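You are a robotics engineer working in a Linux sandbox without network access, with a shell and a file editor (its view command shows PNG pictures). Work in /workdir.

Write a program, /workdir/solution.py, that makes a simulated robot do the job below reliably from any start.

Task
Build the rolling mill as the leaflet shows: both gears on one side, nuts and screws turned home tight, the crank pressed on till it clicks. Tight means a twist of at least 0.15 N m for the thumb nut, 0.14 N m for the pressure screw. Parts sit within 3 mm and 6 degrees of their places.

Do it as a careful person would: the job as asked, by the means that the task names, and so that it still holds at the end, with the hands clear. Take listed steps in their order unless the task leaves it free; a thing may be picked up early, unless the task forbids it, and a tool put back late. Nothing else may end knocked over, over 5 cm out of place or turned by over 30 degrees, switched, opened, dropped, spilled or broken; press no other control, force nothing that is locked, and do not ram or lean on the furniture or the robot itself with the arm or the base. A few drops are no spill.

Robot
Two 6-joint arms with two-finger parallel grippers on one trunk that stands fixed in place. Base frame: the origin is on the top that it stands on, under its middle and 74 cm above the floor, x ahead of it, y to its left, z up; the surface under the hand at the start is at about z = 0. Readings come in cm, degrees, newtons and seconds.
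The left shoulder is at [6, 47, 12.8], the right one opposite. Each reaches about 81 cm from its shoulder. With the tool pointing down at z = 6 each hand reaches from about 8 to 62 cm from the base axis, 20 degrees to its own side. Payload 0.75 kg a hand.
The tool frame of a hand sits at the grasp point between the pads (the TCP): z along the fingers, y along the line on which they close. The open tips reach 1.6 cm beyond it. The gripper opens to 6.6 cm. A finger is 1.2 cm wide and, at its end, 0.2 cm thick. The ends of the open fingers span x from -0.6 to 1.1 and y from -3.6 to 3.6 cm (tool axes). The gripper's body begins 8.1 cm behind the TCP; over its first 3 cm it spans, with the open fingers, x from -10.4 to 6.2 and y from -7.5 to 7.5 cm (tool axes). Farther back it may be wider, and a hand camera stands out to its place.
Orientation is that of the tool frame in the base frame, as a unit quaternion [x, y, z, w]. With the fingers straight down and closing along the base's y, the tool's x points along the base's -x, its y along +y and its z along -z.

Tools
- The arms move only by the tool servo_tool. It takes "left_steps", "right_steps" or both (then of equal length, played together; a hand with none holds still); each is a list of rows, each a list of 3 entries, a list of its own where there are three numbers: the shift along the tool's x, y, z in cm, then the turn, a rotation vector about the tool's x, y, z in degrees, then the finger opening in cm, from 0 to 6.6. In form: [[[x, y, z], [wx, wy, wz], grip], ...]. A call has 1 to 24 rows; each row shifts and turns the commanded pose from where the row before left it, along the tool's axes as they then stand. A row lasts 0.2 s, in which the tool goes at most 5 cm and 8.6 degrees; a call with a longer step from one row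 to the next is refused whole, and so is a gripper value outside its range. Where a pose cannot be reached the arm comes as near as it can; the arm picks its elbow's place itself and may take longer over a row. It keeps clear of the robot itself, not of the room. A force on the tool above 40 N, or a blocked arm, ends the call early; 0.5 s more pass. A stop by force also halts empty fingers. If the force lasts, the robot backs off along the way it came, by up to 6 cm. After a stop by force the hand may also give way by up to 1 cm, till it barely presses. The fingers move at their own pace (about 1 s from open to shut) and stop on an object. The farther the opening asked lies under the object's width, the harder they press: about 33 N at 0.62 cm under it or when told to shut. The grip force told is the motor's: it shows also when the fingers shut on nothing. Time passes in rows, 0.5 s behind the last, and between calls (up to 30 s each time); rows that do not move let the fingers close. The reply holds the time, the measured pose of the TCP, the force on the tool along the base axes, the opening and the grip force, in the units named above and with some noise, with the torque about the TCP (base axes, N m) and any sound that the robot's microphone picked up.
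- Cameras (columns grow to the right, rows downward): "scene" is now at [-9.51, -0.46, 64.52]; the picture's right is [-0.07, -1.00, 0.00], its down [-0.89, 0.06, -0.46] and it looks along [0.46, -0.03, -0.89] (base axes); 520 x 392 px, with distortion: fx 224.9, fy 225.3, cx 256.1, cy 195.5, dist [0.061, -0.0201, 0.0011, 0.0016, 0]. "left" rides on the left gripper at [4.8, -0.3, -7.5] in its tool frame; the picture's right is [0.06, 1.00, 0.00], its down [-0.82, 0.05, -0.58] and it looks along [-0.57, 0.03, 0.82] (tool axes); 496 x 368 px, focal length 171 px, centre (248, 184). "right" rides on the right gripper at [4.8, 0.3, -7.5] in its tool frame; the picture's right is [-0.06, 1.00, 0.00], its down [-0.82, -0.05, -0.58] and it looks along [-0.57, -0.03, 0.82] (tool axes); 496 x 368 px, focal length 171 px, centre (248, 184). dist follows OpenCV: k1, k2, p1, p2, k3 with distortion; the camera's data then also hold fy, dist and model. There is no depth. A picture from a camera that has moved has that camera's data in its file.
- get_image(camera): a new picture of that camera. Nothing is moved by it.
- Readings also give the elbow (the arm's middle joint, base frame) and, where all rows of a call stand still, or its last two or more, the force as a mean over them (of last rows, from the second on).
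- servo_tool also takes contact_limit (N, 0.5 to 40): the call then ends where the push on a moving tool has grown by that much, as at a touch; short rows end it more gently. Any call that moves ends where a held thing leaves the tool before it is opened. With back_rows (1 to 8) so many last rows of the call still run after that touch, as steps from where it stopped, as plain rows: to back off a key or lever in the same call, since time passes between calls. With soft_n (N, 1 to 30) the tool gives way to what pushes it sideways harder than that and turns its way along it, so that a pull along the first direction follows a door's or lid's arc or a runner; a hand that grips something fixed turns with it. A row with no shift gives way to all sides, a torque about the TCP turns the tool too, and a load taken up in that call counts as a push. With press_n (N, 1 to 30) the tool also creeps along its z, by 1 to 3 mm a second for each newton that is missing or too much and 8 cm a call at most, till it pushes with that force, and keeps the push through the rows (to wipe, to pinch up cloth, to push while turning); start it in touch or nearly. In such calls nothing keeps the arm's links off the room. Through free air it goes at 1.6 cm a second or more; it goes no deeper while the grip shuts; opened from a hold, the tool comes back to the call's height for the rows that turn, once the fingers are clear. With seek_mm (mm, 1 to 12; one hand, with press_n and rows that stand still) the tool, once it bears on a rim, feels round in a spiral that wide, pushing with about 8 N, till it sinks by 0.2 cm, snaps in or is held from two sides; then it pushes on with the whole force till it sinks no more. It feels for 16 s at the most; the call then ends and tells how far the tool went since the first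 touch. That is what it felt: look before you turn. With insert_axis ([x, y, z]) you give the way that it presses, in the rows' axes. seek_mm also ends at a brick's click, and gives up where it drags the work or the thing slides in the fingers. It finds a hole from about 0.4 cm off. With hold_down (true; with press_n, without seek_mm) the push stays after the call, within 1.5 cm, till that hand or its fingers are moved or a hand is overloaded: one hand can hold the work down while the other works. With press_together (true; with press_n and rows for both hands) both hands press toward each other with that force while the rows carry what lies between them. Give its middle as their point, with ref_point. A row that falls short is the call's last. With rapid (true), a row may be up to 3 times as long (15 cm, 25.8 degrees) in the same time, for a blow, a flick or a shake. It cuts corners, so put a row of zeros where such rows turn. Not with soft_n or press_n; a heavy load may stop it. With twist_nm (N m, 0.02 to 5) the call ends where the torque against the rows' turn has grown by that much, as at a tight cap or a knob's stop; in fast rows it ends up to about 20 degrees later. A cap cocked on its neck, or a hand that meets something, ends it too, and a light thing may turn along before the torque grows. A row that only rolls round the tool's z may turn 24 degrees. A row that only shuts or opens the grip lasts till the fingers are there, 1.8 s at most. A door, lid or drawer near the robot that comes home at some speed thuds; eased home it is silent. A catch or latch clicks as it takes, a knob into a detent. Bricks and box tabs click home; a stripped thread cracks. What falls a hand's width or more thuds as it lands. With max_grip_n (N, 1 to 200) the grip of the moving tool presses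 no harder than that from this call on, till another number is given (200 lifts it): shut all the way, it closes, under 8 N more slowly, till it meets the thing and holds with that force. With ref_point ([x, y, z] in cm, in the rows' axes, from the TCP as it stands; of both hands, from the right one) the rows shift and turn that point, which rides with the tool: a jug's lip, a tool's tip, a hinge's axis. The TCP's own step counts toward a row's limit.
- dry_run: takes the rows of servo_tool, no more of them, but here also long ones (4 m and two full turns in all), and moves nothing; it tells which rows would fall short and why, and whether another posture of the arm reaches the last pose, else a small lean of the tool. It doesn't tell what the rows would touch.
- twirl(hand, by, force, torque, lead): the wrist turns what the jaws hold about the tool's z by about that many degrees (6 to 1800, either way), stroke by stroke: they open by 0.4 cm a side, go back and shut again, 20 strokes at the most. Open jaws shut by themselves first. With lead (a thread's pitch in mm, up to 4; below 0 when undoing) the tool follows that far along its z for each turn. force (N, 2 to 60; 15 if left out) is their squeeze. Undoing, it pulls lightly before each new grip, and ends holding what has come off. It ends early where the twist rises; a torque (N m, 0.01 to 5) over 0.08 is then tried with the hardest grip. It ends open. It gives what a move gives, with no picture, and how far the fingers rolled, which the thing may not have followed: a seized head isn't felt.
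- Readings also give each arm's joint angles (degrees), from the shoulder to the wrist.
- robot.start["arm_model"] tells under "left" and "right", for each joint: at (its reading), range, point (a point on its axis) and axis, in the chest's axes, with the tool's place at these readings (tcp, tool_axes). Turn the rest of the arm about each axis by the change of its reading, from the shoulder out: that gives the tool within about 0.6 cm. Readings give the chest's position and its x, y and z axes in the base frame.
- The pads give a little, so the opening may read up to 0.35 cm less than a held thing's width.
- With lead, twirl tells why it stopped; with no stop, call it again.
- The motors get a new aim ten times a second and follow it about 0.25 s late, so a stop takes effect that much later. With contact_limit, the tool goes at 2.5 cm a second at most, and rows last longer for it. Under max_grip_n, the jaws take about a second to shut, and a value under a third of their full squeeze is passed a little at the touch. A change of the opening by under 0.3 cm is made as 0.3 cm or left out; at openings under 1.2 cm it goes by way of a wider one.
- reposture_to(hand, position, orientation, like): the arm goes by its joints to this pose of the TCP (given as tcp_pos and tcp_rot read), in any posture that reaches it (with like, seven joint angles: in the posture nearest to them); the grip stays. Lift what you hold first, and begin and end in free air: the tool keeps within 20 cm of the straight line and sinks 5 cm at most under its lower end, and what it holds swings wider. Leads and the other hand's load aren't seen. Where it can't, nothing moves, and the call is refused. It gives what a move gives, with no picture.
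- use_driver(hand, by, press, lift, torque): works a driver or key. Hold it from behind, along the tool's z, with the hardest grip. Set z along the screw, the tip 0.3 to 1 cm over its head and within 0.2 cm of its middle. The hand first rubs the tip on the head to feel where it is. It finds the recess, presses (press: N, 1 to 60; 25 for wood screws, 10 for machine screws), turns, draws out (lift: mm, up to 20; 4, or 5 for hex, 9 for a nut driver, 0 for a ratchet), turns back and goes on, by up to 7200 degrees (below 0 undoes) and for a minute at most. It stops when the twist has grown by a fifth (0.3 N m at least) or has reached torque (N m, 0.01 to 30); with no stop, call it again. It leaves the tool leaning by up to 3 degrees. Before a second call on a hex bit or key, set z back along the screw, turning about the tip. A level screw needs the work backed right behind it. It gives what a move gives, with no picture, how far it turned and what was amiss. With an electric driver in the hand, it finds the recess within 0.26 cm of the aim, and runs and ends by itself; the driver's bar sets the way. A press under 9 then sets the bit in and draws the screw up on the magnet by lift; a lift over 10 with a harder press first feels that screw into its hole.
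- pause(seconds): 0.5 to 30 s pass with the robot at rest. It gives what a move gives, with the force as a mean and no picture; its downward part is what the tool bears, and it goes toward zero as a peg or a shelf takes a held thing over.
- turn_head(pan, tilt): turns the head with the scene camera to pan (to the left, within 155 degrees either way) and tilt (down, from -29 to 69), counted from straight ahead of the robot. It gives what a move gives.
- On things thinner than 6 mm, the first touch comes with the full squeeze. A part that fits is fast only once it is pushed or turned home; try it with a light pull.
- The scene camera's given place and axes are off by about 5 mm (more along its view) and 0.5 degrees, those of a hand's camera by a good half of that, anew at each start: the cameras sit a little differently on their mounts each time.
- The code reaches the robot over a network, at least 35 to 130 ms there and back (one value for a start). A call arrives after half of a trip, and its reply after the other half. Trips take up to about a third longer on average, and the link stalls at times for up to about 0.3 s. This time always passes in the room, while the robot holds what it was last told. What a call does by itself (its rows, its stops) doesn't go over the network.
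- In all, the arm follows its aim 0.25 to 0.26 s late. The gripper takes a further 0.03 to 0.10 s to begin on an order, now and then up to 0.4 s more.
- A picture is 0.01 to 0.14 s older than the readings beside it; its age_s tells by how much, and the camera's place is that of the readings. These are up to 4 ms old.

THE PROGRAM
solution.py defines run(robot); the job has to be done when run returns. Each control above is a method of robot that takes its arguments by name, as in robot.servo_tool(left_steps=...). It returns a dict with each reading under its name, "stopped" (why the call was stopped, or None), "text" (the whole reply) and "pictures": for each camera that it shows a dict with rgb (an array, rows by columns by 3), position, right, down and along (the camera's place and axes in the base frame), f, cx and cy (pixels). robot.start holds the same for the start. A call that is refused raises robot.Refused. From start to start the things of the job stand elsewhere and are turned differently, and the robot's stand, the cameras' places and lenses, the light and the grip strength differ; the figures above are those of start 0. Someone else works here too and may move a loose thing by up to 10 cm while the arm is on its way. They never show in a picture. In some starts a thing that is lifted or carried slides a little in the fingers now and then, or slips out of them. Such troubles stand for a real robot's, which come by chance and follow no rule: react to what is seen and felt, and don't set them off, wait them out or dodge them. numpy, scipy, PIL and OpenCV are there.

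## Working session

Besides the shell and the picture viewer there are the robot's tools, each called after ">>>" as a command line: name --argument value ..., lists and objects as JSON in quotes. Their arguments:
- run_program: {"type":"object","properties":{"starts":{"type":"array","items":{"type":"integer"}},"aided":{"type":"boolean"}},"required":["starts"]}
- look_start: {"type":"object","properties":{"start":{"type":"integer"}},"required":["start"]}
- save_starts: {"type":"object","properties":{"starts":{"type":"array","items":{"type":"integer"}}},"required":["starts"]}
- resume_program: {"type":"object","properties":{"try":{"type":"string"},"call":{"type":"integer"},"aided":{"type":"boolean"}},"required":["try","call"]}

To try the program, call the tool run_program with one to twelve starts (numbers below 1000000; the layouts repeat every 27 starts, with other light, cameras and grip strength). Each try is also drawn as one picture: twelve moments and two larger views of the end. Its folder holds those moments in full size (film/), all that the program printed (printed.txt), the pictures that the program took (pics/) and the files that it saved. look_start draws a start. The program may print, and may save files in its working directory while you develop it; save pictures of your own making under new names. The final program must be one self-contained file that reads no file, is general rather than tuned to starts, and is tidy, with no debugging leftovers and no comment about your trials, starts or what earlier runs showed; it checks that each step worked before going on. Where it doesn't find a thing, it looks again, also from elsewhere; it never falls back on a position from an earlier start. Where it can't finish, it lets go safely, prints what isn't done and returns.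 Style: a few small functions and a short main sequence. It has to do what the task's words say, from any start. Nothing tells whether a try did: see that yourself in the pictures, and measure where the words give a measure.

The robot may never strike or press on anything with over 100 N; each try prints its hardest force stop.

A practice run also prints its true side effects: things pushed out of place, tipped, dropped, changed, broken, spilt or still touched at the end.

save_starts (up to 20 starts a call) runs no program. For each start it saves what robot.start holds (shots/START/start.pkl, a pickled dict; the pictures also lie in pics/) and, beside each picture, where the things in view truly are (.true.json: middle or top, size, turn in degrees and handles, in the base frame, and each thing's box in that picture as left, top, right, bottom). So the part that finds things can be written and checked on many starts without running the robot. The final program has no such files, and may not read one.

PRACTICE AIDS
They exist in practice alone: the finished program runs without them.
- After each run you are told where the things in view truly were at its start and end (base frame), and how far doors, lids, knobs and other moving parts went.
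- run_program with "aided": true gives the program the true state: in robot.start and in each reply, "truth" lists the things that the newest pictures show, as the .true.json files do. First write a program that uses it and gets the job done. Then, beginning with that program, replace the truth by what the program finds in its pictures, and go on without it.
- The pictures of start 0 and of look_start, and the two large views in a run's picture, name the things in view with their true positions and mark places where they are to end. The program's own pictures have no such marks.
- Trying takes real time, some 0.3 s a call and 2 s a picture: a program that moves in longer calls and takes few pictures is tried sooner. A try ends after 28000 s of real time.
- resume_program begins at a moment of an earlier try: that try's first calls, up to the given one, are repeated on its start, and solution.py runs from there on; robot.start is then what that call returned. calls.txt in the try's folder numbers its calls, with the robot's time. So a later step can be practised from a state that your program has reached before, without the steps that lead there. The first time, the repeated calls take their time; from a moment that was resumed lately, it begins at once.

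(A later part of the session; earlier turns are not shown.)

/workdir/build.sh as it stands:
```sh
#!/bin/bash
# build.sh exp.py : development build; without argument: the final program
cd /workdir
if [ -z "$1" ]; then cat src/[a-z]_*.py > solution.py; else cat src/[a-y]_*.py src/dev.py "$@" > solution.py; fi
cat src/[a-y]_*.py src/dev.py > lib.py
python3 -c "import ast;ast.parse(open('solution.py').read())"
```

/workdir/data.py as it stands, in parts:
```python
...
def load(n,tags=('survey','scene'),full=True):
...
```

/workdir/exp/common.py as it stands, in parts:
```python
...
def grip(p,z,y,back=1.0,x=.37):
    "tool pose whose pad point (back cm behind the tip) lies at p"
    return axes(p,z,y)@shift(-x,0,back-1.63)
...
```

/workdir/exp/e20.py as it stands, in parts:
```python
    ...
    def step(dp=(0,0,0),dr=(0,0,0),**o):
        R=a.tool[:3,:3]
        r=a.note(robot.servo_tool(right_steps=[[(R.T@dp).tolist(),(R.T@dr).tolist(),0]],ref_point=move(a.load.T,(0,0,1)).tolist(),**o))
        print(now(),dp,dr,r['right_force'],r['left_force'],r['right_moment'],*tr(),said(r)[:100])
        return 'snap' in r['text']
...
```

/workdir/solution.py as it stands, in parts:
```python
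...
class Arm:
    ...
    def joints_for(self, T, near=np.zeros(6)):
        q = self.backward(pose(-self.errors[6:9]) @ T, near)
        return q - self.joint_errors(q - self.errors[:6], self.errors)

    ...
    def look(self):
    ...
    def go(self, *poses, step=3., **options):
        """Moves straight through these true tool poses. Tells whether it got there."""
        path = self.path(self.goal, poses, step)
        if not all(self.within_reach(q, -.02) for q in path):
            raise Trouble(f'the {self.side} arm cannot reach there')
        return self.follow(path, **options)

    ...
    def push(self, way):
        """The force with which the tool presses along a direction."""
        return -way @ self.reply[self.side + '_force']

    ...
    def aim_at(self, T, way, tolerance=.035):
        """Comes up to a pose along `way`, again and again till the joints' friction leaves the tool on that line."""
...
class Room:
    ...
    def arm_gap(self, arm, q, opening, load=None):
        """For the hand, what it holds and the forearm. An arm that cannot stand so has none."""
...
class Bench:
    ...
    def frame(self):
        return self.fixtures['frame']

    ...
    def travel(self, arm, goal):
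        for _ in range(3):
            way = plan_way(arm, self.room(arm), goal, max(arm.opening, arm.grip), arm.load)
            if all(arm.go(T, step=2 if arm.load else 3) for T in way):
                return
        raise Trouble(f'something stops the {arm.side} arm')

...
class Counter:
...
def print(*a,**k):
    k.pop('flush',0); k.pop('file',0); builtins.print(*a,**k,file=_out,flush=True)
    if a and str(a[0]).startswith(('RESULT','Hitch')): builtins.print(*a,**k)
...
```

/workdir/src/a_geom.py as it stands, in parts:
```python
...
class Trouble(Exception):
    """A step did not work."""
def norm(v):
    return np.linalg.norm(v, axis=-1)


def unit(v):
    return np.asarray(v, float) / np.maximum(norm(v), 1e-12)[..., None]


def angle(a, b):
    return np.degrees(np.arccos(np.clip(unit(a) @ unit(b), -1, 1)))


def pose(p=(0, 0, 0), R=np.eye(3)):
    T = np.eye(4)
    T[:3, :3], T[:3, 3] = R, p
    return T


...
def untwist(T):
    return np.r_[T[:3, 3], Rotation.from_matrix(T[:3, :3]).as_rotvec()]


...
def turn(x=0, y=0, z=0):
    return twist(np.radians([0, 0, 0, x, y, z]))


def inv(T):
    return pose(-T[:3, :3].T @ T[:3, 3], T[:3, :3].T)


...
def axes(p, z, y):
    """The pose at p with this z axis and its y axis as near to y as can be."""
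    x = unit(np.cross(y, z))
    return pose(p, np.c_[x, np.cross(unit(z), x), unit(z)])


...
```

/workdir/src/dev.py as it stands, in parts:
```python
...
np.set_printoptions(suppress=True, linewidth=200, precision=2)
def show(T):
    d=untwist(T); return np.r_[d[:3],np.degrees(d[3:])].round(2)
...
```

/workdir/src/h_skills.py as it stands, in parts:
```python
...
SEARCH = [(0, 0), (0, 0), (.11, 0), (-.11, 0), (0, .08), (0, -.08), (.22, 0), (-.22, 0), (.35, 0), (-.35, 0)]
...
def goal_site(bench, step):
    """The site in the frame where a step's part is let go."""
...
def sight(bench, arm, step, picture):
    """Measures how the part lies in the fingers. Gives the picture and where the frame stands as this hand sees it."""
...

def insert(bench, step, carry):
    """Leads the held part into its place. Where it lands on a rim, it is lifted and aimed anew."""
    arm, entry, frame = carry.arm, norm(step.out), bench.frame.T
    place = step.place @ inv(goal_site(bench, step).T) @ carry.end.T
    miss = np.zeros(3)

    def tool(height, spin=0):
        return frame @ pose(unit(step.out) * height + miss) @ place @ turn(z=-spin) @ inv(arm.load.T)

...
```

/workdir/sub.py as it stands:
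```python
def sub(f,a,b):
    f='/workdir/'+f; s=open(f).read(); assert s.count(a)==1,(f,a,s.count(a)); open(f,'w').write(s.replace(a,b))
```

```bash
cd /workdir; sed -n '/checkpoint 11 /,/checkpoint 12 /p' runs/051_start69/log.txt | cut -c1-170 | grep -v "seat\|aimed" | head -32;  sed -n '/checkpoint 11 /,/checkpoint 12 /p' runs/051_start71/log.txt | cut -c1-170 | grep -v "seat\|aimed" | head -32; sed -n '/checkpoint 11 /,/checkpoint 12 /p' runs/048_start22/log.txt | cut -c1-170 | grep -v "seat\|aimed" | head -42
```

```text
== checkpoint 11 [878 t1596 cpu199]
  examined [886 t1615 cpu200] right screw [ 23.98 -22.26   3.81] up [-0.  0.  1.] 0.5 3
  pick [886 t1615 cpu201] right screw lean 20>20 cost 1.1 to [17.48 -2.37 15.7 ]
   closed [893 t1629 cpu201] 2.87 lean 20 off [ 0.05 -0.05 -0.04]
   load [896 t1631 cpu201] moved [ 0.01  0.03 -0.02  0.18 -0.24  0.02] est [ 23.83 -22.13   7.93] tilt 0.2 TRUE [23.8, -22.1, 7.8] 0 90.0
   picked [896 t1631 cpu201] 2.87 vs plan [-0.01  0.03  0.01  0.18 -0.47  0.02]
   load [901 t1640 cpu202] moved [-0.01 -0.01 -0.01 -0.08  0.15 -0.09] est [17.35 -2.26 21.45] tilt 0.3 TRUE [17.3, -2.3, 21.4] 1 74.0
   sight [901 t1640 cpu203] top [ 0.02  0.13  0.04 -0.17 -0.02  0.12]
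     push [908 t1652 cpu203] [-0.   -0.    2.25] [-0.    0.06  2.34] [0.8, 2.7, 3.7]
     push [909 t1653 cpu203] [ 0.  -0.   1.6] [0.02 0.16 2.33] [1.0, 1.7, 10.7]
     push [910 t1654 cpu203] [ 0.  -0.   1.6] [0.02 0.16 2.33] [1.3, 3.2, 9.7]
     push [911 t1655 cpu203] [-0.  -0.   3.3] [-0.04 -0.06  3.34] [-2.3, -5.8, -3.7]
   load [913 t1656 cpu203] moved [ 0.06 -0.01 -0.   -0.1  -0.68  0.  ] est [17.44 -2.2  21.49] tilt 0.5 TRUE [17.4, -2.2, 21.4] 1 74.0
   sight [913 t1656 cpu204] top [ 0.02  0.12  0.03 -0.19 -0.03  0.09]
     push [917 t1663 cpu204] [0.   0.   2.25] [0.03 0.07 2.35] [-0.3, -1.0, 4.6]
     push [918 t1664 cpu204] [ 0.  -0.   1.6] [0.09 0.3  2.33] [0.6, 0.7, 12.5]
     push [919 t1665 cpu204] [ 0.  -0.   1.6] [0.09 0.31 2.33] [0.8, 1.4, 12.5]
     push [920 t1666 cpu204] [0.  0.  3.3] [-0.01 -0.06  3.18] [-1.8, -5.0, -3.3]
   load [922 t1667 cpu204] moved [ 0.18 -0.01  0.01 -0.07 -1.97 -0.17] est [17.48 -2.1  21.47] tilt 1.7 TRUE [17.5, -2.1, 21.4] 2 75.0
   sight [922 t1667 cpu205] top [ 0.02  0.14  0.04 -0.19  0.    0.11]
     push [931 t1684 cpu205] [0.03 0.11 2.25] [0.1  0.15 2.33] [1.9, 5.4, 4.7]
     push [932 t1684 cpu205] [0.03 0.11 1.6 ] [0.08 0.15 2.3 ] [1.2, 3.0, 8.5]
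     push [933 t1685 cpu205] [0.03 0.11 1.6 ] [0.09 0.16 2.31] [1.1, 3.6, 8.1]
     push [934 t1686 cpu205] [0.03 0.11 3.3 ] [ 0.06 -0.12  3.6 ] [-0.4, -3.4, -2.3]
   load [936 t1687 cpu205] moved [ 0.02 -0.   -0.    0.04 -0.22 -0.12] est [17.47 -2.4  21.66] tilt 0.0 TRUE [17.5, -2.4, 21.6] 0 75.0
   sight [936 t1687 cpu206] top [ 0.02  0.11  0.04 -0.17 -0.06  0.11]
     push [938 t1691 cpu206] [-0.03 -0.11  2.25] [ 0.02 -0.08  2.27] [0.0, -1.9, 1.9]
     push [939 t1692 cpu206] [-0.03 -0.11  1.6 ] [ 0.03 -0.11  1.58] [2.0, 0.2, 0.6]
     push [940 t1693 cpu206] [-0.03 -0.11  0.6 ] [ 0.11 -0.11  0.54] [0.7, -4.6, 10.5]
   let go [940 t1693 cpu206] [   0.11   -4.51   15.54    0.3    -0.34 -104.83] [0.7, -4.6, 10.5]
   JUDGE 0.61 True 
   ! [986 t1787 cpu215] servo_tool stopped in row 11 (right hand): the torque grew by the amount asked; the commanded pose is now the measured one stopped in row 11 (righ
== checkpoint 11 [900 t1586 cpu200]
  examined [910 t1607 cpu202] right screw [ 25.3  -12.75   1.44] up [0.87 0.3  0.39] 0.4 3
  pick [910 t1607 cpu206] right screw lean 38>30 cost 4.6 to [17.54 -2.44 15.7 ]
   closed [916 t1620 cpu206] 2.88 lean 38 off [ 0.18 -0.01 -0.07]
   load [919 t1622 cpu206] moved [-0.04  0.05 -0.01  0.62  0.02  0.  ] est [ 24.85 -12.43   5.63] tilt 66.9 TRUE [25.0, -12.5, 5.5] 67 111.0
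   picked [919 t1622 cpu206] 2.88 vs plan [ 0.1   0.05 -0.11  0.62 -0.01  0.  ]
   load [923 t1631 cpu207] moved [-0.01 -0.01 -0.01 -0.13  0.01 -0.05] est [17.69 -2.49 21.19] tilt 0.3 TRUE [17.7, -2.3, 21.2] 0 -128.0
   sight [923 t1631 cpu208] top [-0.03 -0.08 -0.03  0.17 -0.02 -0.45]
     push [936 t1654 cpu208] [-0.    0.    2.25] [0.14 0.09 2.49] [0.4, 2.3, 5.0]
     push [937 t1654 cpu208] [-0.   0.   1.6] [0.21 0.32 2.48] [0.1, -1.1, 9.9]
     push [938 t1655 cpu208] [-0.   0.   1.6] [0.2  0.33 2.48] [0.3, -0.5, 9.5]
     push [939 t1656 cpu208] [-0.   0.   3.3] [ 0.04 -0.08  3.44] [-0.8, -2.7, -3.9]
   load [941 t1657 cpu208] moved [ 0.03  0.09 -0.    0.89 -0.52  0.07] est [17.6  -2.62 21.57] tilt 0.9 TRUE [17.6, -2.5, 21.5] 0 -129.0
   sight [941 t1657 cpu209] top [-0.03 -0.04 -0.02  0.17  0.   -0.13]
     push [943 t1661 cpu209] [-0.    0.    2.25] [0.03 0.15 2.46] [0.1, 3.0, 4.0]
     push [944 t1662 cpu209] [-0.   0.   1.6] [0.09 0.31 2.46] [1.1, 0.9, 9.2]
     push [945 t1662 cpu209] [-0.   0.   1.6] [0.09 0.33 2.46] [0.9, 0.5, 9.7]
     push [946 t1663 cpu209] [-0.  -0.   3.3] [-0.14 -0.17  3.42] [0.6, -1.8, -3.4]
   load [948 t1664 cpu209] moved [ 0.06 -0.09 -0.   -0.84 -0.6   0.03] est [17.29 -2.58 21.33] tilt 0.9 TRUE [17.3, -2.4, 21.3] 1 -128.0
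   sight [948 t1664 cpu210] top [-0.01 -0.05 -0.05  0.17 -0.06 -0.2 ]
     push [956 t1678 cpu210] [0.03 0.11 2.25] [0.02 0.17 2.49] [-0.3, 0.0, 5.9]
     push [957 t1679 cpu210] [0.03 0.11 1.6 ] [0.08 0.55 2.47] [0.5, 0.1, 12.9]
     push [958 t1680 cpu210] [0.03 0.11 1.6 ] [0.08 0.55 2.47] [-0.1, -0.1, 11.9]
     push [959 t1681 cpu210] [0.03 0.11 3.3 ] [-0.04  0.12  3.49] [-0.2, 0.0, -2.7]
   load [961 t1682 cpu210] moved [ 0.15 -0.02 -0.   -0.31 -1.82 -0.03] est [17.38 -2.65 21.23] tilt 2.1 TRUE [17.4, -2.6, 21.2] 2 -128.0
   sight [961 t1682 cpu211] top [-0.09 -0.11 -0.06  0.14  0.08 -0.23]
     push [966 t1690 cpu211] [-0.03 -0.11  2.25] [-0.14 -0.03  2.32] [0.9, 2.9, 2.2]
     push [967 t1691 cpu211] [-0.03 -0.11  1.6 ] [-0.13 -0.02  1.83] [0.6, 0.3, 1.7]
     push [968 t1692 cpu211] [-0.03 -0.11  0.6 ] [-0.11 -0.04  0.92] [0.5, 0.9, 0.9]
   let go [968 t1692 cpu211] [  -0.11   -4.44   15.92    0.06    0.36 -104.8 ] [0.5, 0.9, 0.9]
   JUDGE 0.62 True 
   ! [1020 t1791 cpu219] servo_tool stopped in row 10 (right hand): the torque grew by the amount asked; the commanded pose is now the measured one stopped in row 10 (rig
== checkpoint 11 [901 t1661 cpu245]
  examined [909 t1680 cpu246] right screw [ 25.44 -15.61   3.86] up [0. 0. 1.] 0.52 3
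  pick [909 t1680 cpu247] right screw lean 20>20 cost 1.0 to [17.47 -2.42 15.7 ]
   closed [916 t1694 cpu247] 2.88 lean 20 off [0.13 0.19 0.1 ]
   load [919 t1696 cpu247] moved [-0.01  0.03 -0.03 -0.32  0.24  0.12] est [ 25.27 -15.88   7.69] tilt 0.6 TRUE [25.3, -15.8, 7.6] 1 90.0
   picked [919 t1696 cpu247] 2.88 vs plan [ 0.22  0.03 -0.13 -0.32 -0.1   0.12]
   load [924 t1704 cpu248] moved [-0.01 -0.02 -0.   -0.06  0.16 -0.12] est [17.42 -2.37 21.48] tilt 0.1 TRUE [17.4, -2.3, 21.4] 0 74.0
   sight [924 t1704 cpu248] top [-0.01  0.01  0.03 -0.04  0.1  -0.2 ]
     push [926 t1708 cpu248] [0.   0.   2.25] [0.01 0.13 2.39] [0.3, 3.1, 5.3]
     push [927 t1709 cpu248] [-0.   0.   1.6] [0.03 0.21 2.39] [0.2, 2.3, 9.7]
     push [928 t1710 cpu248] [-0.   0.   3.3] [0.08 0.01 3.41] [-0.9, -5.2, -4.4]
   load [930 t1711 cpu249] moved [ 0.04  0.   -0.   -0.02 -0.54 -0.03] est [17.48 -2.33 21.52] tilt 0.3 TRUE [17.5, -2.3, 21.5] 0 75.0
   sight [930 t1711 cpu249] top [ 0.01  0.    0.03 -0.04  0.06 -0.23]
     push [933 t1716 cpu250] [ 0.   -0.    2.25] [0.01 0.01 2.39] [0.8, 4.6, 3.3]
     push [934 t1718 cpu250] [0.  0.  1.6] [0.04 0.15 2.38] [1.3, 2.8, 9.4]
     push [935 t1718 cpu250] [-0.   0.   3.3] [0.02 0.01 3.54] [-2.3, -6.2, -3.4]
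   load [937 t1719 cpu250] moved [ 0.02  0.01 -0.    0.08 -0.23  0.11] est [17.39 -2.28 21.51] tilt 0.2 TRUE [17.4, -2.3, 21.4] 0 75.0
   sight [937 t1719 cpu251] top [-0.    0.01  0.03 -0.06  0.07 -0.16]
     push [940 t1725 cpu251] [0.03 0.11 2.25] [0.08 0.03 2.39] [1.3, -0.4, -0.2]
     push [941 t1726 cpu251] [0.03 0.11 1.6 ] [0.14 0.27 2.37] [1.0, 1.8, 10.3]
     push [942 t1727 cpu251] [0.03 0.11 3.3 ] [0.07 0.12 3.38] [-1.5, -5.7, -3.5]
   load [944 t1728 cpu251] moved [-0.01  0.    0.    0.03  0.15  0.03] est [17.35 -2.45 21.36] tilt 0.3 TRUE [17.4, -2.4, 21.3] 0 75.0
   sight [944 t1728 cpu252] top [-0.01  0.01  0.02 -0.05  0.1  -0.2 ]
     push [954 t1747 cpu252] [-0.03 -0.11  2.25] [ 0.01 -0.1   2.39] [1.2, 4.5, 6.1]
     push [955 t1748 cpu252] [-0.03 -0.11  1.6 ] [ 0.02 -0.    2.39] [0.9, 1.5, 10.7]
     push [956 t1749 cpu252] [-0.03 -0.11  3.3 ] [-0.03 -0.25  3.54] [-1.9, -5.5, -3.9]
   load [958 t1750 cpu252] moved [ 0.04 -0.    0.   -0.06 -0.37  0.  ] est [17.38 -2.45 21.3 ] tilt 0.5 TRUE [17.4, -2.4, 21.2] 1 75.0
   sight [958 t1750 cpu253] top [-0.01  0.01  0.02 -0.05  0.11 -0.17]
     push [971 t1774 cpu253] [-0.08  0.02  2.25] [-0.05  0.12  2.37] [1.0, 6.2, 4.1]
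     push [972 t1775 cpu253] [-0.08  0.02  1.6 ] [-0.05  0.13  2.39] [0.3, 3.5, 7.5]
     push [973 t1776 cpu253] [-0.08  0.02  3.3 ] [-0.1  -0.09  3.95] [-1.3, -5.1, -3.8]
   load [975 t1777 cpu253] moved [-0.01  0.   -0.01  0.03  0.04 -0.02] est [17.47 -2.49 21.98] tilt 0.7 TRUE [17.5, -2.5, 21.9] 0 75.0
   sight [975 t1777 cpu254] top [-0.02 -0.    0.02 -0.06  0.11 -0.24]
     push [983 t1791 cpu254] [ 0.08 -0.02  2.25] [ 0.13 -0.04  2.09] [0.0, 5.8, 2.0]
     push [984 t1792 cpu254] [ 0.08 -0.02  1.6 ] [ 0.13 -0.08  1.46] [0.9, 4.1, 1.5]
     push [985 t1793 cpu254] [ 0.08 -0.02  0.6 ] [ 0.15 -0.06  0.6 ] [0.5, -0.3, 4.9]
   let go [985 t1793 cpu254] [   0.15   -4.46   15.6     0.09    0.12 -104.95] [0.5, -0.3, 4.9]
   JUDGE 0.60 True 
   ! [1029 t1884 cpu263] servo_tool stopped in row 15 (right hand): the torque grew by the amount asked; the commanded pose is now the measured one stopped in row 15 (rig
   snug [1049 t1912 cpu264] 0.64 33.0
   let go [1049 t1912 cpu264] None [2.9, 7.5, 1.0]
   TRUE [17.5, -2.4, 18.1] off 0.10 frame ([17.5, 2.0, 8.9], -90.0, 0)
```

```bash
cd /workdir; ./build.sh; wc solution.py; grep -n "open(\|pickle\|truth\|import" solution.py; python3 - <<'EOF'
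import ast,re,collections
src=open('/workdir/solution.py').read(); t=ast.parse(src)
names=collections.Counter(re.findall(r'[A-Za-z_]\w*',src))
defs=[n.name for n in ast.walk(t) if isinstance(n,(ast.FunctionDef,ast.ClassDef))]
print('unused defs',[d for d in defs if names[d]<2])
print('unused names',{n.id for n in ast.walk(t) if isinstance(n,ast.Name) and isinstance(n.ctx,ast.Store) and names[n.id]<2})
print('attrs',{n.attr for n in ast.walk(t) if isinstance(n,ast.Attribute) and isinstance(n.ctx,ast.Store) and names[n.attr]<2})
L=sorted(((n.end_lineno-n.lineno+1,n.name) for n in ast.walk(t) if isinstance(n,ast.FunctionDef)),reverse=True); print(len(L),L[:12])
for f in [n for n in ast.walk(t) if isinstance(n,ast.FunctionDef)]:
    used={n.id for n in ast.walk(f) if isinstance(n,ast.Name) and isinstance(n.ctx,ast.Load)}
    un=[a.arg for a in f.args.args if a.arg not in used]+[n.id for n in ast.walk(f) if isinstance(n,ast.Name) and isinstance(n.ctx,ast.Store) and n.id not in used and n.id!='_']
    if un: print(f.name,un)
EOF
```

```text
 1637 10583 80499 solution.py
6:from collections import namedtuple
7:from functools import lru_cache
8:from itertools import cycle, islice, product
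9:from operator import attrgetter
11:import cv2
12:import numpy as np
13:from scipy import ndimage
14:from scipy.optimize import least_squares
15:from scipy.spatial import ConvexHull
16:from scipy.spatial.transform import Rotation
unused defs ['angle', 'run']
unused names set()
attrs set()
164 [(39, 'insert'), (25, 'press_home'), (23, 'clear_out'), (22, 'pick'), (21, 'plan_way'), (21, 'fetch'), (19, 'screw_home'), (17, 'overview'), (17, 'nearest_edges'), (17, 'fit'), (16, 'sight'), (15, 'survey')]
prepare ['again']
fit_crank ['again']
joint_errors ['self']
```

```bash
cd /workdir; cat > ed.py <<'EOF'
from sub import sub
sub('src/a_geom.py','''def angle(a, b):
    return np.degrees(np.arccos(np.clip(unit(a) @ unit(b), -1, 1)))


''','')
sub('src/dev.py','def show(T):','def angle(a, b): return np.degrees(np.arccos(np.clip(unit(a) @ unit(b), -1, 1)))\ndef show(T):')
f='/workdir/src/h_skills.py'; s=open(f).read()
a=s.index('def insert(bench, step, carry):')
s=s[:a]+'''class Guide:
    """Leads a held part along its way into the frame. Heights count from its place along that way."""

    def __init__(self, bench, step, carry):
        self.bench, self.step, self.arm, self.grip = bench, step, carry.arm, carry.grip
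        self.out, self.entry, self.frame, self.aside = unit(step.out), norm(step.out), bench.frame.T, np.zeros(3)
        self.place = step.place @ inv(goal_site(bench, step).T) @ carry.end.T

    def tool(self, height, spin=0):
        return self.frame @ pose(self.out * height + self.aside) @ self.place @ turn(z=-spin) @ inv(self.arm.load.T)

    def height(self):
        return ((inv(self.frame) @ self.arm.tool @ self.arm.load.T)[:3, 3] - self.place[:3, 3]) @ self.out

    def aim(self, aside):
        """Measures the part and the frame anew, and brings the part just over its opening."""
        self.aside = aside
        self.arm.go(self.tool(self.entry + 1), step=1)
        _, self.frame = sight(self.bench, self.arm, self.step, self.arm.look())
        if np.degrees(norm(untwist(self.grip.G @ self.arm.load.T)[3:])) > 6:
            raise Trouble(f'the {self.step.kind} has turned in the fingers')
        self.arm.aim_at(self.tool(self.entry + .25), -self.frame[:3, :3] @ self.out)

    def enters(self):
        """Tells whether a light push takes the part in. A nut gets a short turn, and a light pull tries its thread."""
        for depth in (.15, .8):
            self.arm.go(self.tool(self.entry - depth), step=.4, learn=0)
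        if self.height() < self.entry - .35:
            return True
        for height in (self.entry - .8, self.entry + .9):
            self.arm.go(self.tool(height, 20 * (self.step.kind == 'nut')), step=1, learn=0)
        return self.arm.push(Z) > 10 or self.height() < self.entry

    def lower(self):
        for height in np.arange(self.step.rest - .1, self.entry - .8, 2)[::-1]:
            self.arm.go(self.tool(height), step=.7, learn=0, contact_limit=20)
            if self.height() > height + .8:
                self.arm.go(self.tool(self.entry + 1), step=1, learn=0)
                raise Trouble(f'the {self.step.kind} sticks')


def insert(bench, step, carry):
    """Brings the held part into its place, aiming anew where it lands on a rim. Gives the tool's pose at home."""
    arm, guide, room = carry.arm, Guide(bench, step, carry), bench.room()
    above = [guide.tool(guide.entry + h) for h in range(2, 7)]
    bench.travel(arm, max(above, key=lambda T: min(1, room.arm_gap(arm, arm.joints_for(T), arm.width, arm.load))))
    surest = guide.place[:3, 0] if step.kind == 'crank' else (guide.place @ inv(arm.load.T))[:3, 1]
    for aside in SEARCH:
        guide.aim(axes((0, 0, 0), step.out, surest)[:3, :2] @ aside)
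        if guide.enters():
            guide.lower()
            return guide.tool(0)
    raise Trouble(f'the {step.kind} does not go in')
'''
open(f,'w').write(s)
EOF
python3 ed.py; ./build.sh; awk 'length>120 {print FILENAME": "FNR": "length}' solution.py; export OMP_NUM_THREADS=1 OPENBLAS_NUM_THREADS=1; timeout 300 python3 t28.py "[2]"; cp -r src old/src_052; md5sum solution.py
```

```text
2 |be R0>0:0.4 |be R9>10:0.6 L0>0:0.2 |dr L5>0:1.0 |be R1>0:0.4 |be R21>20:1.6 L0>0:0.2 |to L6>0:0.4 |bl R1>0:0.7 |bl R9>10:1.2 L0>0:0.6 |br L0>0:0.8 |nu R10>10:1.2 |nu R21>20:2.9 [8s] |sc R19>20:1.0 |sc R18>20:1.6 |cr R10>30:2.4 736
5b2e6a01e835cc2f7ba8d8660db66625  solution.py
```

```bash
cd /workdir; cat > ed.py <<'EOF'
from sub import sub
sub('src/h_skills.py','''        for height in (self.entry - .8, self.entry + .9):
            self.arm.go(self.tool(height, 20 * (self.step.kind == 'nut')), step=1, learn=0)
        return self.arm.push(Z) > 10 or self.height() < self.entry
''','''        spin = 20 if self.step.kind == 'nut' else 0
        if spin:
            self.arm.go(self.tool(self.entry - .8, spin), step=1, learn=0)
        self.arm.go(self.tool(self.entry + .9, spin), step=1, learn=0)
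        return spin > 0 and (self.arm.push(Z) > 10 or self.height() < self.entry)
''')
EOF
python3 ed.py; ./build.sh; rm -r old/src_052; cp -r src old/src_052; md5sum solution.py
```

```text
452cfbf4495944a538ff80dcc2e6e343  solution.py
```

>>> run_program --starts '[100,101,102,103,104,105,106,107]'

```text
start 100: the program ran to its end; ended at 2022 s after 1154 calls; force stops 0; side effects: none; picture: runs/052_start100/film.png
truly, at the start (base frame, cm): bronze bearing middle [2.0, -17.7, 2.5], turned 94.0 degrees; bronze bearing middle [5.1, -24.2, 2.5], turned -87.0 degrees; bronze bearing middle [5.4, -31.0, 2.5], turned -87.0 degrees; bronze bearing middle [10.9, -13.6, 2.5], turned -87.0 degrees; pressure block middle [10.2, -22.4, 1.9], turned 163.0 degrees; pressure block middle [11.0, -30.0, 1.9], turned 67.0 degrees; drive roller middle [6.1, 24.2, 2.9], turned -40.0 degrees; top roller middle [12.1, 26.9, 2.9], turned -44.0 degrees; mill bridge middle [21.0, 28.8, 1.7], turned -74.0 degrees; thumb nut middle [4.5, -12.7, 1.0], turned 17.0 degrees; pressure screw middle [23.7, -16.0, 3.8], turned 93.0 degrees; thumb nut middle [17.9, -21.5, 1.5], turned 93.0 degrees; pressure screw middle [24.0, -22.4, 3.8], turned 93.0 degrees; mill crank middle [21.9, -29.6, 2.0], turned 3.0 degrees; fittings board middle [14.6, -23.7, 1.5], turned -87.0 degrees; roller board middle [14.2, 26.8, 1.6], turned -74.0 degrees
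truly, at the end (base frame, cm): bronze bearing middle [17.5, 6.4, 12.2], turned -90.0 degrees; bronze bearing middle [17.5, -2.4, 12.2], turned -90.0 degrees; bronze bearing middle [17.5, -2.4, 8.7], turned -90.0 degrees; pressure block middle [17.5, -2.4, 14.0], turned 90.0 degrees; pressure block middle [17.5, 6.4, 14.0], turned 91.0 degrees; drive roller middle [17.5, 1.6, 8.6], turned -180.0 degrees; top roller middle [17.5, 2.7, 12.0], turned -164.0 degrees; mill bridge middle [17.5, 1.9, 16.5], turned -90.0 degrees; thumb nut middle [14.9, 6.4, 17.7], turned -3.0 degrees; pressure screw middle [17.4, -2.5, 18.1], turned 136.0 degrees; thumb nut middle [20.1, -2.4, 17.7], turned 83.0 degrees; pressure screw middle [17.5, 6.3, 18.1], turned 141.0 degrees; mill crank middle [17.9, -8.0, 5.6], turned 0.0 degrees; roller board middle [14.2, 26.8, 1.6], turned -74.0 degrees; fittings board middle [14.4, -23.7, 1.5], turned -87.0 degrees; rolling mill leaflet middle [44.1, 4.7, 13.3], turned -84.0 degrees
Hitch: the bearing has turned in the fingers
Hitch: the bearing has slipped
The mill is built.

start 101: the program ran to its end; ended at 2231 s after 1257 calls; force stops 0; side effects: none; picture: runs/052_start101/film.png
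truly, at the start (base frame, cm): bronze bearing middle [0.9, -16.5, 2.2], turned -6.0 degrees; bronze bearing middle [6.9, -24.7, 2.5], turned -83.0 degrees; bronze bearing middle [5.1, -29.8, 2.5], turned 67.0 degrees; bronze bearing middle [17.4, -13.1, 2.5], turned 86.0 degrees; pressure block middle [13.6, -23.8, 1.9], turned -83.0 degrees; pressure block middle [15.1, -33.5, 1.9], turned -41.0 degrees; drive roller middle [3.3, 20.1, 2.9], turned -63.0 degrees; top roller middle [9.6, 22.0, 2.9], turned -65.0 degrees; mill bridge middle [19.0, 27.0, 1.7], turned -104.0 degrees; thumb nut middle [8.3, -20.1, 1.5], turned 4.0 degrees; pressure screw middle [24.9, -15.2, 3.8], turned 97.0 degrees; thumb nut middle [19.4, -21.1, 1.5], turned 97.0 degrees; pressure screw middle [25.6, -21.6, 3.8], turned 97.0 degrees; mill crank middle [24.0, -28.9, 2.0], turned 7.0 degrees; fittings board middle [16.3, -23.5, 1.5], turned -83.0 degrees
truly, at the end (base frame, cm): bronze bearing middle [17.5, -2.4, 12.2], turned -90.0 degrees; bronze bearing middle [17.5, -2.4, 8.7], turned 90.0 degrees; pressure block middle [17.5, -2.4, 14.0], turned -90.0 degrees; pressure block middle [17.5, 6.4, 14.0], turned 90.0 degrees; drive roller middle [17.5, 1.6, 8.6], turned -180.0 degrees; top roller middle [17.5, 2.7, 12.0], turned -114.0 degrees; mill bridge middle [17.4, 1.9, 16.5], turned -90.0 degrees; thumb nut middle [20.1, -2.4, 17.7], turned -4.0 degrees; pressure screw middle [17.4, -2.5, 18.1], turned 120.0 degrees; thumb nut middle [14.9, 6.4, 17.7], turned 62.0 degrees; pressure screw middle [17.5, 6.3, 18.1], turned 153.0 degrees; mill crank middle [17.9, -8.0, 5.6], turned 0.0 degrees; fittings board middle [16.3, -23.6, 1.5], turned -83.0 degrees; roller board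 middle [11.7, 21.6, 1.6], turned -82.0 degrees; mill frame middle [17.5, 2.0, 8.9], turned -90.0 degrees; rolling mill leaflet middle [46.7, 0.9, 13.3], turned -82.0 degrees
Hitch: the bearing is not where it was
Hitch: the bearing has turned in the fingers
Hitch: the nut is not between the fingers
The mill is built.

start 102: the program ran to its end; ended at 2190 s after 1290 calls; force stops 0; side effects: none; picture: runs/052_start102/film.png
truly, at the start (base frame, cm): bronze bearing middle [1.8, -19.9, 2.5], turned 110.0 degrees; bronze bearing middle [3.3, -25.4, 2.5], turned 149.0 degrees; bronze bearing middle [4.9, -33.7, 2.5], turned 57.0 degrees; bronze bearing middle [11.3, -10.4, 1.3], turned -89.0 degrees; pressure block middle [9.0, -23.5, 1.9], turned 104.0 degrees; pressure block middle [13.6, -31.6, 1.9], turned -158.0 degrees; drive roller middle [4.5, 20.0, 2.9], turned -72.0 degrees; top roller middle [10.9, 21.2, 2.9], turned -74.0 degrees; mill bridge middle [20.7, 27.0, 1.7], turned 78.0 degrees; thumb nut middle [18.9, -16.7, 1.5], turned 133.0 degrees; pressure screw middle [23.8, -16.3, 3.8], turned 92.0 degrees; thumb nut middle [17.9, -21.7, 1.5], turned 92.0 degrees; pressure screw middle [24.1, -22.7, 3.8], turned 92.0 degrees; mill crank middle [21.8, -29.9, 2.0], turned 2.0 degrees; fittings board middle [14.6, -23.9, 1.5], turned -88.0 degrees; roller board middle [13.0, 20.6, 1.6], turned -88.0 degrees
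truly, at the end (base frame, cm): bronze bearing middle [17.5, -2.4, 8.7], turned 90.0 degrees; bronze bearing middle [17.5, -2.4, 12.2], turned 90.0 degrees; pressure block middle [17.5, -2.4, 14.0], turned 90.0 degrees; pressure block middle [17.5, 6.4, 14.0], turned -90.0 degrees; drive roller middle [17.5, 1.6, 8.6], turned -180.0 degrees; top roller middle [17.5, 2.8, 12.0], turned -126.0 degrees; mill bridge middle [17.5, 2.0, 16.5], turned 90.0 degrees; thumb nut middle [20.1, -2.4, 17.7], turned 117.0 degrees; pressure screw middle [17.5, -2.4, 18.1], turned 87.0 degrees; thumb nut middle [14.9, 6.4, 17.7], turned 158.0 degrees; pressure screw middle [17.5, 6.4, 18.1], turned 90.0 degrees; mill crank middle [18.1, -8.0, 5.7], turned 0.0 degrees; fittings board middle [14.6, -23.9, 1.5], turned -88.0 degrees; roller board middle [13.0, 20.6, 1.6], turned -88.0 degrees; mill frame middle [17.5, 2.0, 8.9], turned -90.0 degrees; rolling mill leaflet middle [47.8, 1.9, 13.3], turned -93.0 degrees
Hitch: the bearing has slipped
Hitch: the top roller has turned in the fingers
Hitch: the nut has slipped
The mill is built.

start 103: the program ran to its end; ended at 2096 s after 1206 calls; force stops 0; side effects: none; picture: runs/052_start103/film.png
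truly, at the start (base frame, cm): bronze bearing middle [3.7, -13.0, 2.5], turned -146.0 degrees; bronze bearing middle [9.7, -21.3, 2.5], turned 114.0 degrees; bronze bearing middle [5.3, -27.4, 2.5], turned -179.0 degrees; bronze bearing middle [12.7, -12.8, 2.5], turned 51.0 degrees; pressure block middle [12.3, -28.0, 1.9], turned 6.0 degrees; pressure block middle [9.5, -34.9, 1.1], turned -84.0 degrees; drive roller middle [3.2, 21.5, 2.9], turned -54.0 degrees; top roller middle [9.1, 24.3, 2.9], turned -56.0 degrees; mill bridge middle [17.7, 30.8, 1.7], turned -155.0 degrees; thumb nut middle [3.2, -19.1, 1.5], turned 105.0 degrees; pressure screw middle [25.5, -15.5, 3.8], turned 90.0 degrees; thumb nut middle [15.9, -22.3, 1.5], turned 76.0 degrees; pressure screw middle [25.5, -21.9, 3.8], turned 90.0 degrees; mill crank middle [23.0, -28.9, 2.0], turned 0.0 degrees; roller board middle [11.2, 24.3, 1.6], turned -72.0 degrees; fittings board middle [16.0, -22.7, 1.5], turned -90.0 degrees
truly, at the end (base frame, cm): bronze bearing middle [17.5, -2.4, 12.2], turned 90.0 degrees; bronze bearing middle [17.5, -2.4, 8.7], turned -90.0 degrees; pressure block middle [17.5, -2.4, 14.0], turned -90.0 degrees; pressure block middle [17.5, 6.4, 14.0], turned 90.0 degrees; drive roller middle [17.5, 1.6, 8.6], turned -180.0 degrees; top roller middle [17.5, 2.8, 12.0], turned -141.0 degrees; mill bridge middle [17.5, 1.9, 16.5], turned 89.0 degrees; thumb nut middle [20.1, -2.4, 17.7], turned 51.0 degrees; pressure screw middle [17.4, -2.5, 18.1], turned 51.0 degrees; thumb nut middle [14.9, 6.4, 17.7], turned 157.0 degrees; pressure screw middle [17.5, 6.3, 18.1], turned 80.0 degrees; mill crank middle [18.2, -8.0, 5.7], turned 0.0 degrees; fittings board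 middle [16.0, -22.7, 1.5], turned -90.0 degrees; roller board middle [11.2, 24.3, 1.6], turned -72.0 degrees; mill frame middle [17.5, 2.0, 8.9], turned -90.0 degrees; rolling mill leaflet middle [43.1, 1.5, 13.3], turned -87.0 degrees
Hitch: the bridge has slid in the fingers
The mill is built.

start 104: the program ran to its end; ended at 2091 s after 1160 calls; force stops 0; side effects: none; picture: runs/052_start104/film.png
truly, at the start (base frame, cm): bronze bearing middle [-0.3, -32.7, 2.1], turned -11.0 degrees; bronze bearing middle [3.8, -23.9, 2.5], turned -147.0 degrees; bronze bearing middle [18.9, -21.6, 2.5], turned 27.0 degrees; bronze bearing middle [18.1, -14.0, 2.5], turned 60.0 degrees; pressure block middle [11.1, -21.1, 1.9], turned 29.0 degrees; pressure block middle [6.6, -31.7, 1.9], turned 15.0 degrees; drive roller middle [6.6, 24.7, 2.9], turned -78.0 degrees; top roller middle [13.2, 25.3, 2.9], turned -79.0 degrees; mill bridge middle [23.7, 33.7, 1.7], turned -84.0 degrees; thumb nut middle [10.2, -11.0, 1.1], turned -172.0 degrees; pressure screw middle [37.9, -23.1, 1.5], turned 112.0 degrees; thumb nut middle [9.3, -25.9, 1.5], turned 88.0 degrees; pressure screw middle [24.5, -19.9, 1.8], turned 135.0 degrees; mill crank middle [21.5, -29.2, 2.0], turned 0.0 degrees; fittings board middle [14.5, -23.0, 1.5], turned -90.0 degrees; roller board middle [15.1, 24.5, 1.6], turned -93.0 degrees
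truly, at the end (base frame, cm): bronze bearing middle [17.5, -2.4, 12.2], turned 89.0 degrees; bronze bearing middle [17.5, -2.4, 8.7], turned -90.0 degrees; pressure block middle [17.5, -2.4, 14.0], turned -90.0 degrees; pressure block middle [17.5, 6.4, 14.0], turned 90.0 degrees; drive roller middle [17.5, 1.6, 8.6], turned -180.0 degrees; top roller middle [17.5, 2.7, 12.0], turned -36.0 degrees; mill bridge middle [17.6, 2.0, 16.5], turned 90.0 degrees; thumb nut middle [14.9, 6.4, 17.7], turned -134.0 degrees; pressure screw middle [17.5, 6.4, 18.1], turned -135.0 degrees; thumb nut middle [20.1, -2.4, 17.7], turned 63.0 degrees; pressure screw middle [17.6, -2.4, 18.1], turned -140.0 degrees; mill crank middle [18.4, -8.0, 5.7], turned 0.0 degrees; roller board middle [15.1, 24.5, 1.6], turned -93.0 degrees; fittings board middle [14.5, -23.0, 1.5], turned -90.0 degrees; rolling mill leaflet middle [45.3, 8.5, 13.3], turned -87.0 degrees; mill frame middle [17.5, 2.0, 8.9], turned -90.0 degrees
The mill is built.

start 105: the program ran to its end; ended at 2512 s after 1357 calls; force stops 0; side effects: none; picture: runs/052_start105/film.png
truly, at the start (base frame, cm): bronze bearing middle [2.0, -12.6, 2.5], turned -140.0 degrees; bronze bearing middle [5.0, -23.0, 2.5], turned -90.0 degrees; bronze bearing middle [3.4, -30.9, 2.5], turned 175.0 degrees; bronze bearing middle [14.4, -9.4, 1.3], turned -85.0 degrees; pressure block middle [11.8, -23.0, 1.9], turned -90.0 degrees; pressure block middle [12.4, -27.6, 1.9], turned -5.0 degrees; drive roller middle [3.2, 21.9, 2.9], turned -69.0 degrees; top roller middle [9.6, 23.6, 2.9], turned -70.0 degrees; mill bridge middle [18.4, 31.2, 1.7], turned 126.0 degrees; thumb nut middle [17.1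, -17.4, 1.5], turned 41.0 degrees; pressure screw middle [22.4, -20.9, 2.3], turned 148.0 degrees; thumb nut middle [7.8, -34.5, 1.0], turned 9.0 degrees; pressure screw middle [43.0, -23.3, 1.5], turned -94.0 degrees; mill crank middle [21.5, -29.2, 2.0], turned 0.0 degrees; fittings board middle [14.5, -23.0, 1.5], turned -90.0 degrees; roller board middle [11.7, 23.1, 1.6], turned -84.0 degrees
truly, at the end (base frame, cm): bronze bearing middle [17.5, -2.4, 12.2], turned 90.0 degrees; bronze bearing middle [17.5, -2.4, 8.7], turned 90.0 degrees; pressure block middle [17.5, 6.4, 14.0], turned 90.0 degrees; pressure block middle [17.5, -2.4, 14.0], turned -90.0 degrees; drive roller middle [17.5, 1.6, 8.6], turned -180.0 degrees; top roller middle [17.5, 2.7, 12.0], turned -137.0 degrees; mill bridge middle [17.5, 1.9, 16.5], turned 90.0 degrees; thumb nut middle [20.1, -2.4, 17.7], turned 8.0 degrees; pressure screw middle [17.5, -2.5, 18.1], turned -72.0 degrees; thumb nut middle [14.9, 6.4, 17.7], turned -116.0 degrees; pressure screw middle [17.5, 6.3, 18.1], turned -126.0 degrees; mill crank middle [18.4, -8.0, 5.7], turned 0.0 degrees; fittings board middle [14.5, -23.0, 1.5], turned -90.0 degrees; roller board middle [11.7, 23.1, 1.6], turned -84.0 degrees; rolling mill leaflet middle [46.2, 4.6, 13.3], turned -72.0 degrees; mill frame middle [17.5, 2.0, 8.9], turned -90.0 degrees
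Hitch: the bearing is not where it was
Hitch: the bearing has slipped
Hitch: the bearing has slipped
Hitch: the bearing sticks
The mill is built.

start 106: the program ran to its end; ended at 1887 s after 1046 calls; force stops 0; side effects: none; picture: runs/052_start106/film.png
truly, at the start (base frame, cm): bronze bearing middle [5.5, -17.2, 2.5], turned -88.0 degrees; bronze bearing middle [5.8, -24.0, 2.5], turned -88.0 degrees; bronze bearing middle [5.8, -31.8, 2.5], turned -154.0 degrees; bronze bearing middle [11.9, -13.9, 2.5], turned 3.0 degrees; pressure block middle [12.6, -23.8, 1.9], turned -88.0 degrees; pressure block middle [12.4, -33.5, 1.9], turned 102.0 degrees; drive roller middle [10.1, 22.7, 2.9], turned -57.0 degrees; top roller middle [16.1, 25.5, 2.9], turned -59.0 degrees; mill bridge middle [23.0, 34.3, 1.7], turned 120.0 degrees; thumb nut middle [21.8, -15.3, 1.5], turned 51.0 degrees; pressure screw middle [25.9, -14.4, 1.9], turned 152.0 degrees; thumb nut middle [18.6, -21.5, 1.5], turned 92.0 degrees; pressure screw middle [24.8, -22.5, 3.8], turned 92.0 degrees; mill crank middle [22.5, -29.6, 2.0], turned 2.0 degrees; fittings board middle [15.3, -23.6, 1.5], turned -88.0 degrees; roller board middle [18.2, 25.4, 1.6], turned -74.0 degrees
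truly, at the end (base frame, cm): bronze bearing middle [17.5, -2.4, 8.7], turned -90.0 degrees; bronze bearing middle [17.5, -2.4, 12.2], turned -90.0 degrees; bronze bearing middle [17.5, 6.4, 12.2], turned 90.0 degrees; pressure block middle [17.5, -2.4, 14.0], turned -90.0 degrees; pressure block middle [17.5, 6.4, 14.0], turned 90.0 degrees; drive roller middle [17.5, 1.6, 8.6], turned -180.0 degrees; top roller middle [17.5, 2.7, 12.0], turned -140.0 degrees; mill bridge middle [17.5, 2.0, 16.5], turned 90.0 degrees; thumb nut middle [20.1, -2.4, 17.7], turned 101.0 degrees; pressure screw middle [17.6, 6.4, 18.1], turned -122.0 degrees; thumb nut middle [14.9, 6.4, 17.7], turned 154.0 degrees; pressure screw middle [17.5, -2.4, 18.1], turned 136.0 degrees; mill crank middle [18.3, -8.0, 5.7], turned 0.0 degrees; roller board middle [18.2, 25.3, 1.6], turned -74.0 degrees; fittings board middle [15.3, -23.6, 1.5], turned -88.0 degrees; mill frame middle [17.5, 2.0, 8.9], turned -90.0 degrees
The mill is built.

start 107: the program ran to its end; ended at 2065 s after 1147 calls; force stops 0; side effects: none; picture: runs/052_start107/film.png
truly, at the start (base frame, cm): bronze bearing middle [3.7, -17.9, 2.5], turned -47.0 degrees; bronze bearing middle [5.0, -23.0, 2.5], turned -90.0 degrees; bronze bearing middle [4.7, -28.6, 2.5], turned 101.0 degrees; bronze bearing middle [13.2, -13.2, 2.5], turned 43.0 degrees; pressure block middle [12.2, -21.2, 1.9], turned -88.0 degrees; pressure block middle [11.8, -29.8, 1.9], turned -90.0 degrees; drive roller middle [5.1, 23.1, 2.9], turned -7.0 degrees; top roller middle [11.7, 23.5, 2.9], turned -22.0 degrees; mill bridge middle [20.7, 16.8, 1.7], turned -68.0 degrees; thumb nut middle [17.9, -15.5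, 1.5], turned 90.0 degrees; pressure screw middle [35.7, -25.6, 1.5], turned -118.0 degrees; thumb nut middle [17.9, -21.0, 1.5], turned 90.0 degrees; pressure screw middle [25.6, -21.2, 2.3], turned -78.0 degrees; mill crank middle [21.5, -29.2, 2.0], turned 0.0 degrees; fittings board middle [14.5, -23.0, 1.5], turned -90.0 degrees
truly, at the end (base frame, cm): bronze bearing middle [17.5, -2.4, 12.2], turned 90.0 degrees; bronze bearing middle [17.5, -2.4, 8.7], turned -90.0 degrees; pressure block middle [17.5, -2.4, 14.0], turned -90.0 degrees; pressure block middle [17.5, 6.4, 14.0], turned -90.0 degrees; drive roller middle [17.5, 1.6, 8.6], turned -180.0 degrees; top roller middle [17.5, 2.8, 12.0], turned -130.0 degrees; mill bridge middle [17.5, 2.0, 16.5], turned -90.0 degrees; thumb nut middle [14.9, 6.4, 17.7], turned 62.0 degrees; pressure screw middle [17.5, 6.4, 18.1], turned 87.0 degrees; thumb nut middle [20.1, -2.4, 17.7], turned 66.0 degrees; pressure screw middle [17.5, -2.4, 18.1], turned -88.0 degrees; mill crank middle [18.3, -8.0, 5.7], turned 0.0 degrees; fittings board middle [14.5, -23.0, 1.5], turned -90.0 degrees; roller board middle [13.6, 22.6, 1.6], turned -95.0 degrees; rolling mill leaflet middle [43.5, 4.2, 13.3], turned -94.0 degrees; mill frame middle [17.5, 2.0, 8.9], turned -90.0 degrees
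The mill is built.
```

```bash
cd /workdir && md5sum solution.py && wc -l solution.py && ls
```

```text
452cfbf4495944a538ff80dcc2e6e343  solution.py
1649 solution.py
build.sh
data.py
ed.py
exp
explib.py
geo.py
kin.py
lib.py
mon.sh
mont.py
old
parts.py
pics
putmlp.py
runs
shots
solution.py
src
start0
sub.py
t1.py
t10.py
t11.py
t12.py
t13.py
t14.py
t15.py
t16.py
t17.py
t18.py
t19.py
t2.py
t20.py
t21.py
t22.py
t23.py
t24.py
t25.py
t26.py
t27.py
t28.py
t29.py
t3.py
t30.py
t31.py
t32.py
t33.py
t34.py
t35.py
t36.py
t37.py
t38.py
t39.py
t4.py
t40.py
t41.py
t42.py
t43.py
t44.py
t45.py
t46.py
t47.py
t48.py
t49.py
t5.py
t50.py
t51.py
t52.py
t53.py
t54.py
t55.py
t56.py
t57.py
t58.py
t59.py
t6.py
t60.py
t61.py
t62.py
t63.py
t64.py
t65.py
t7.py
t8.py
t9.py
v
vw.py
```

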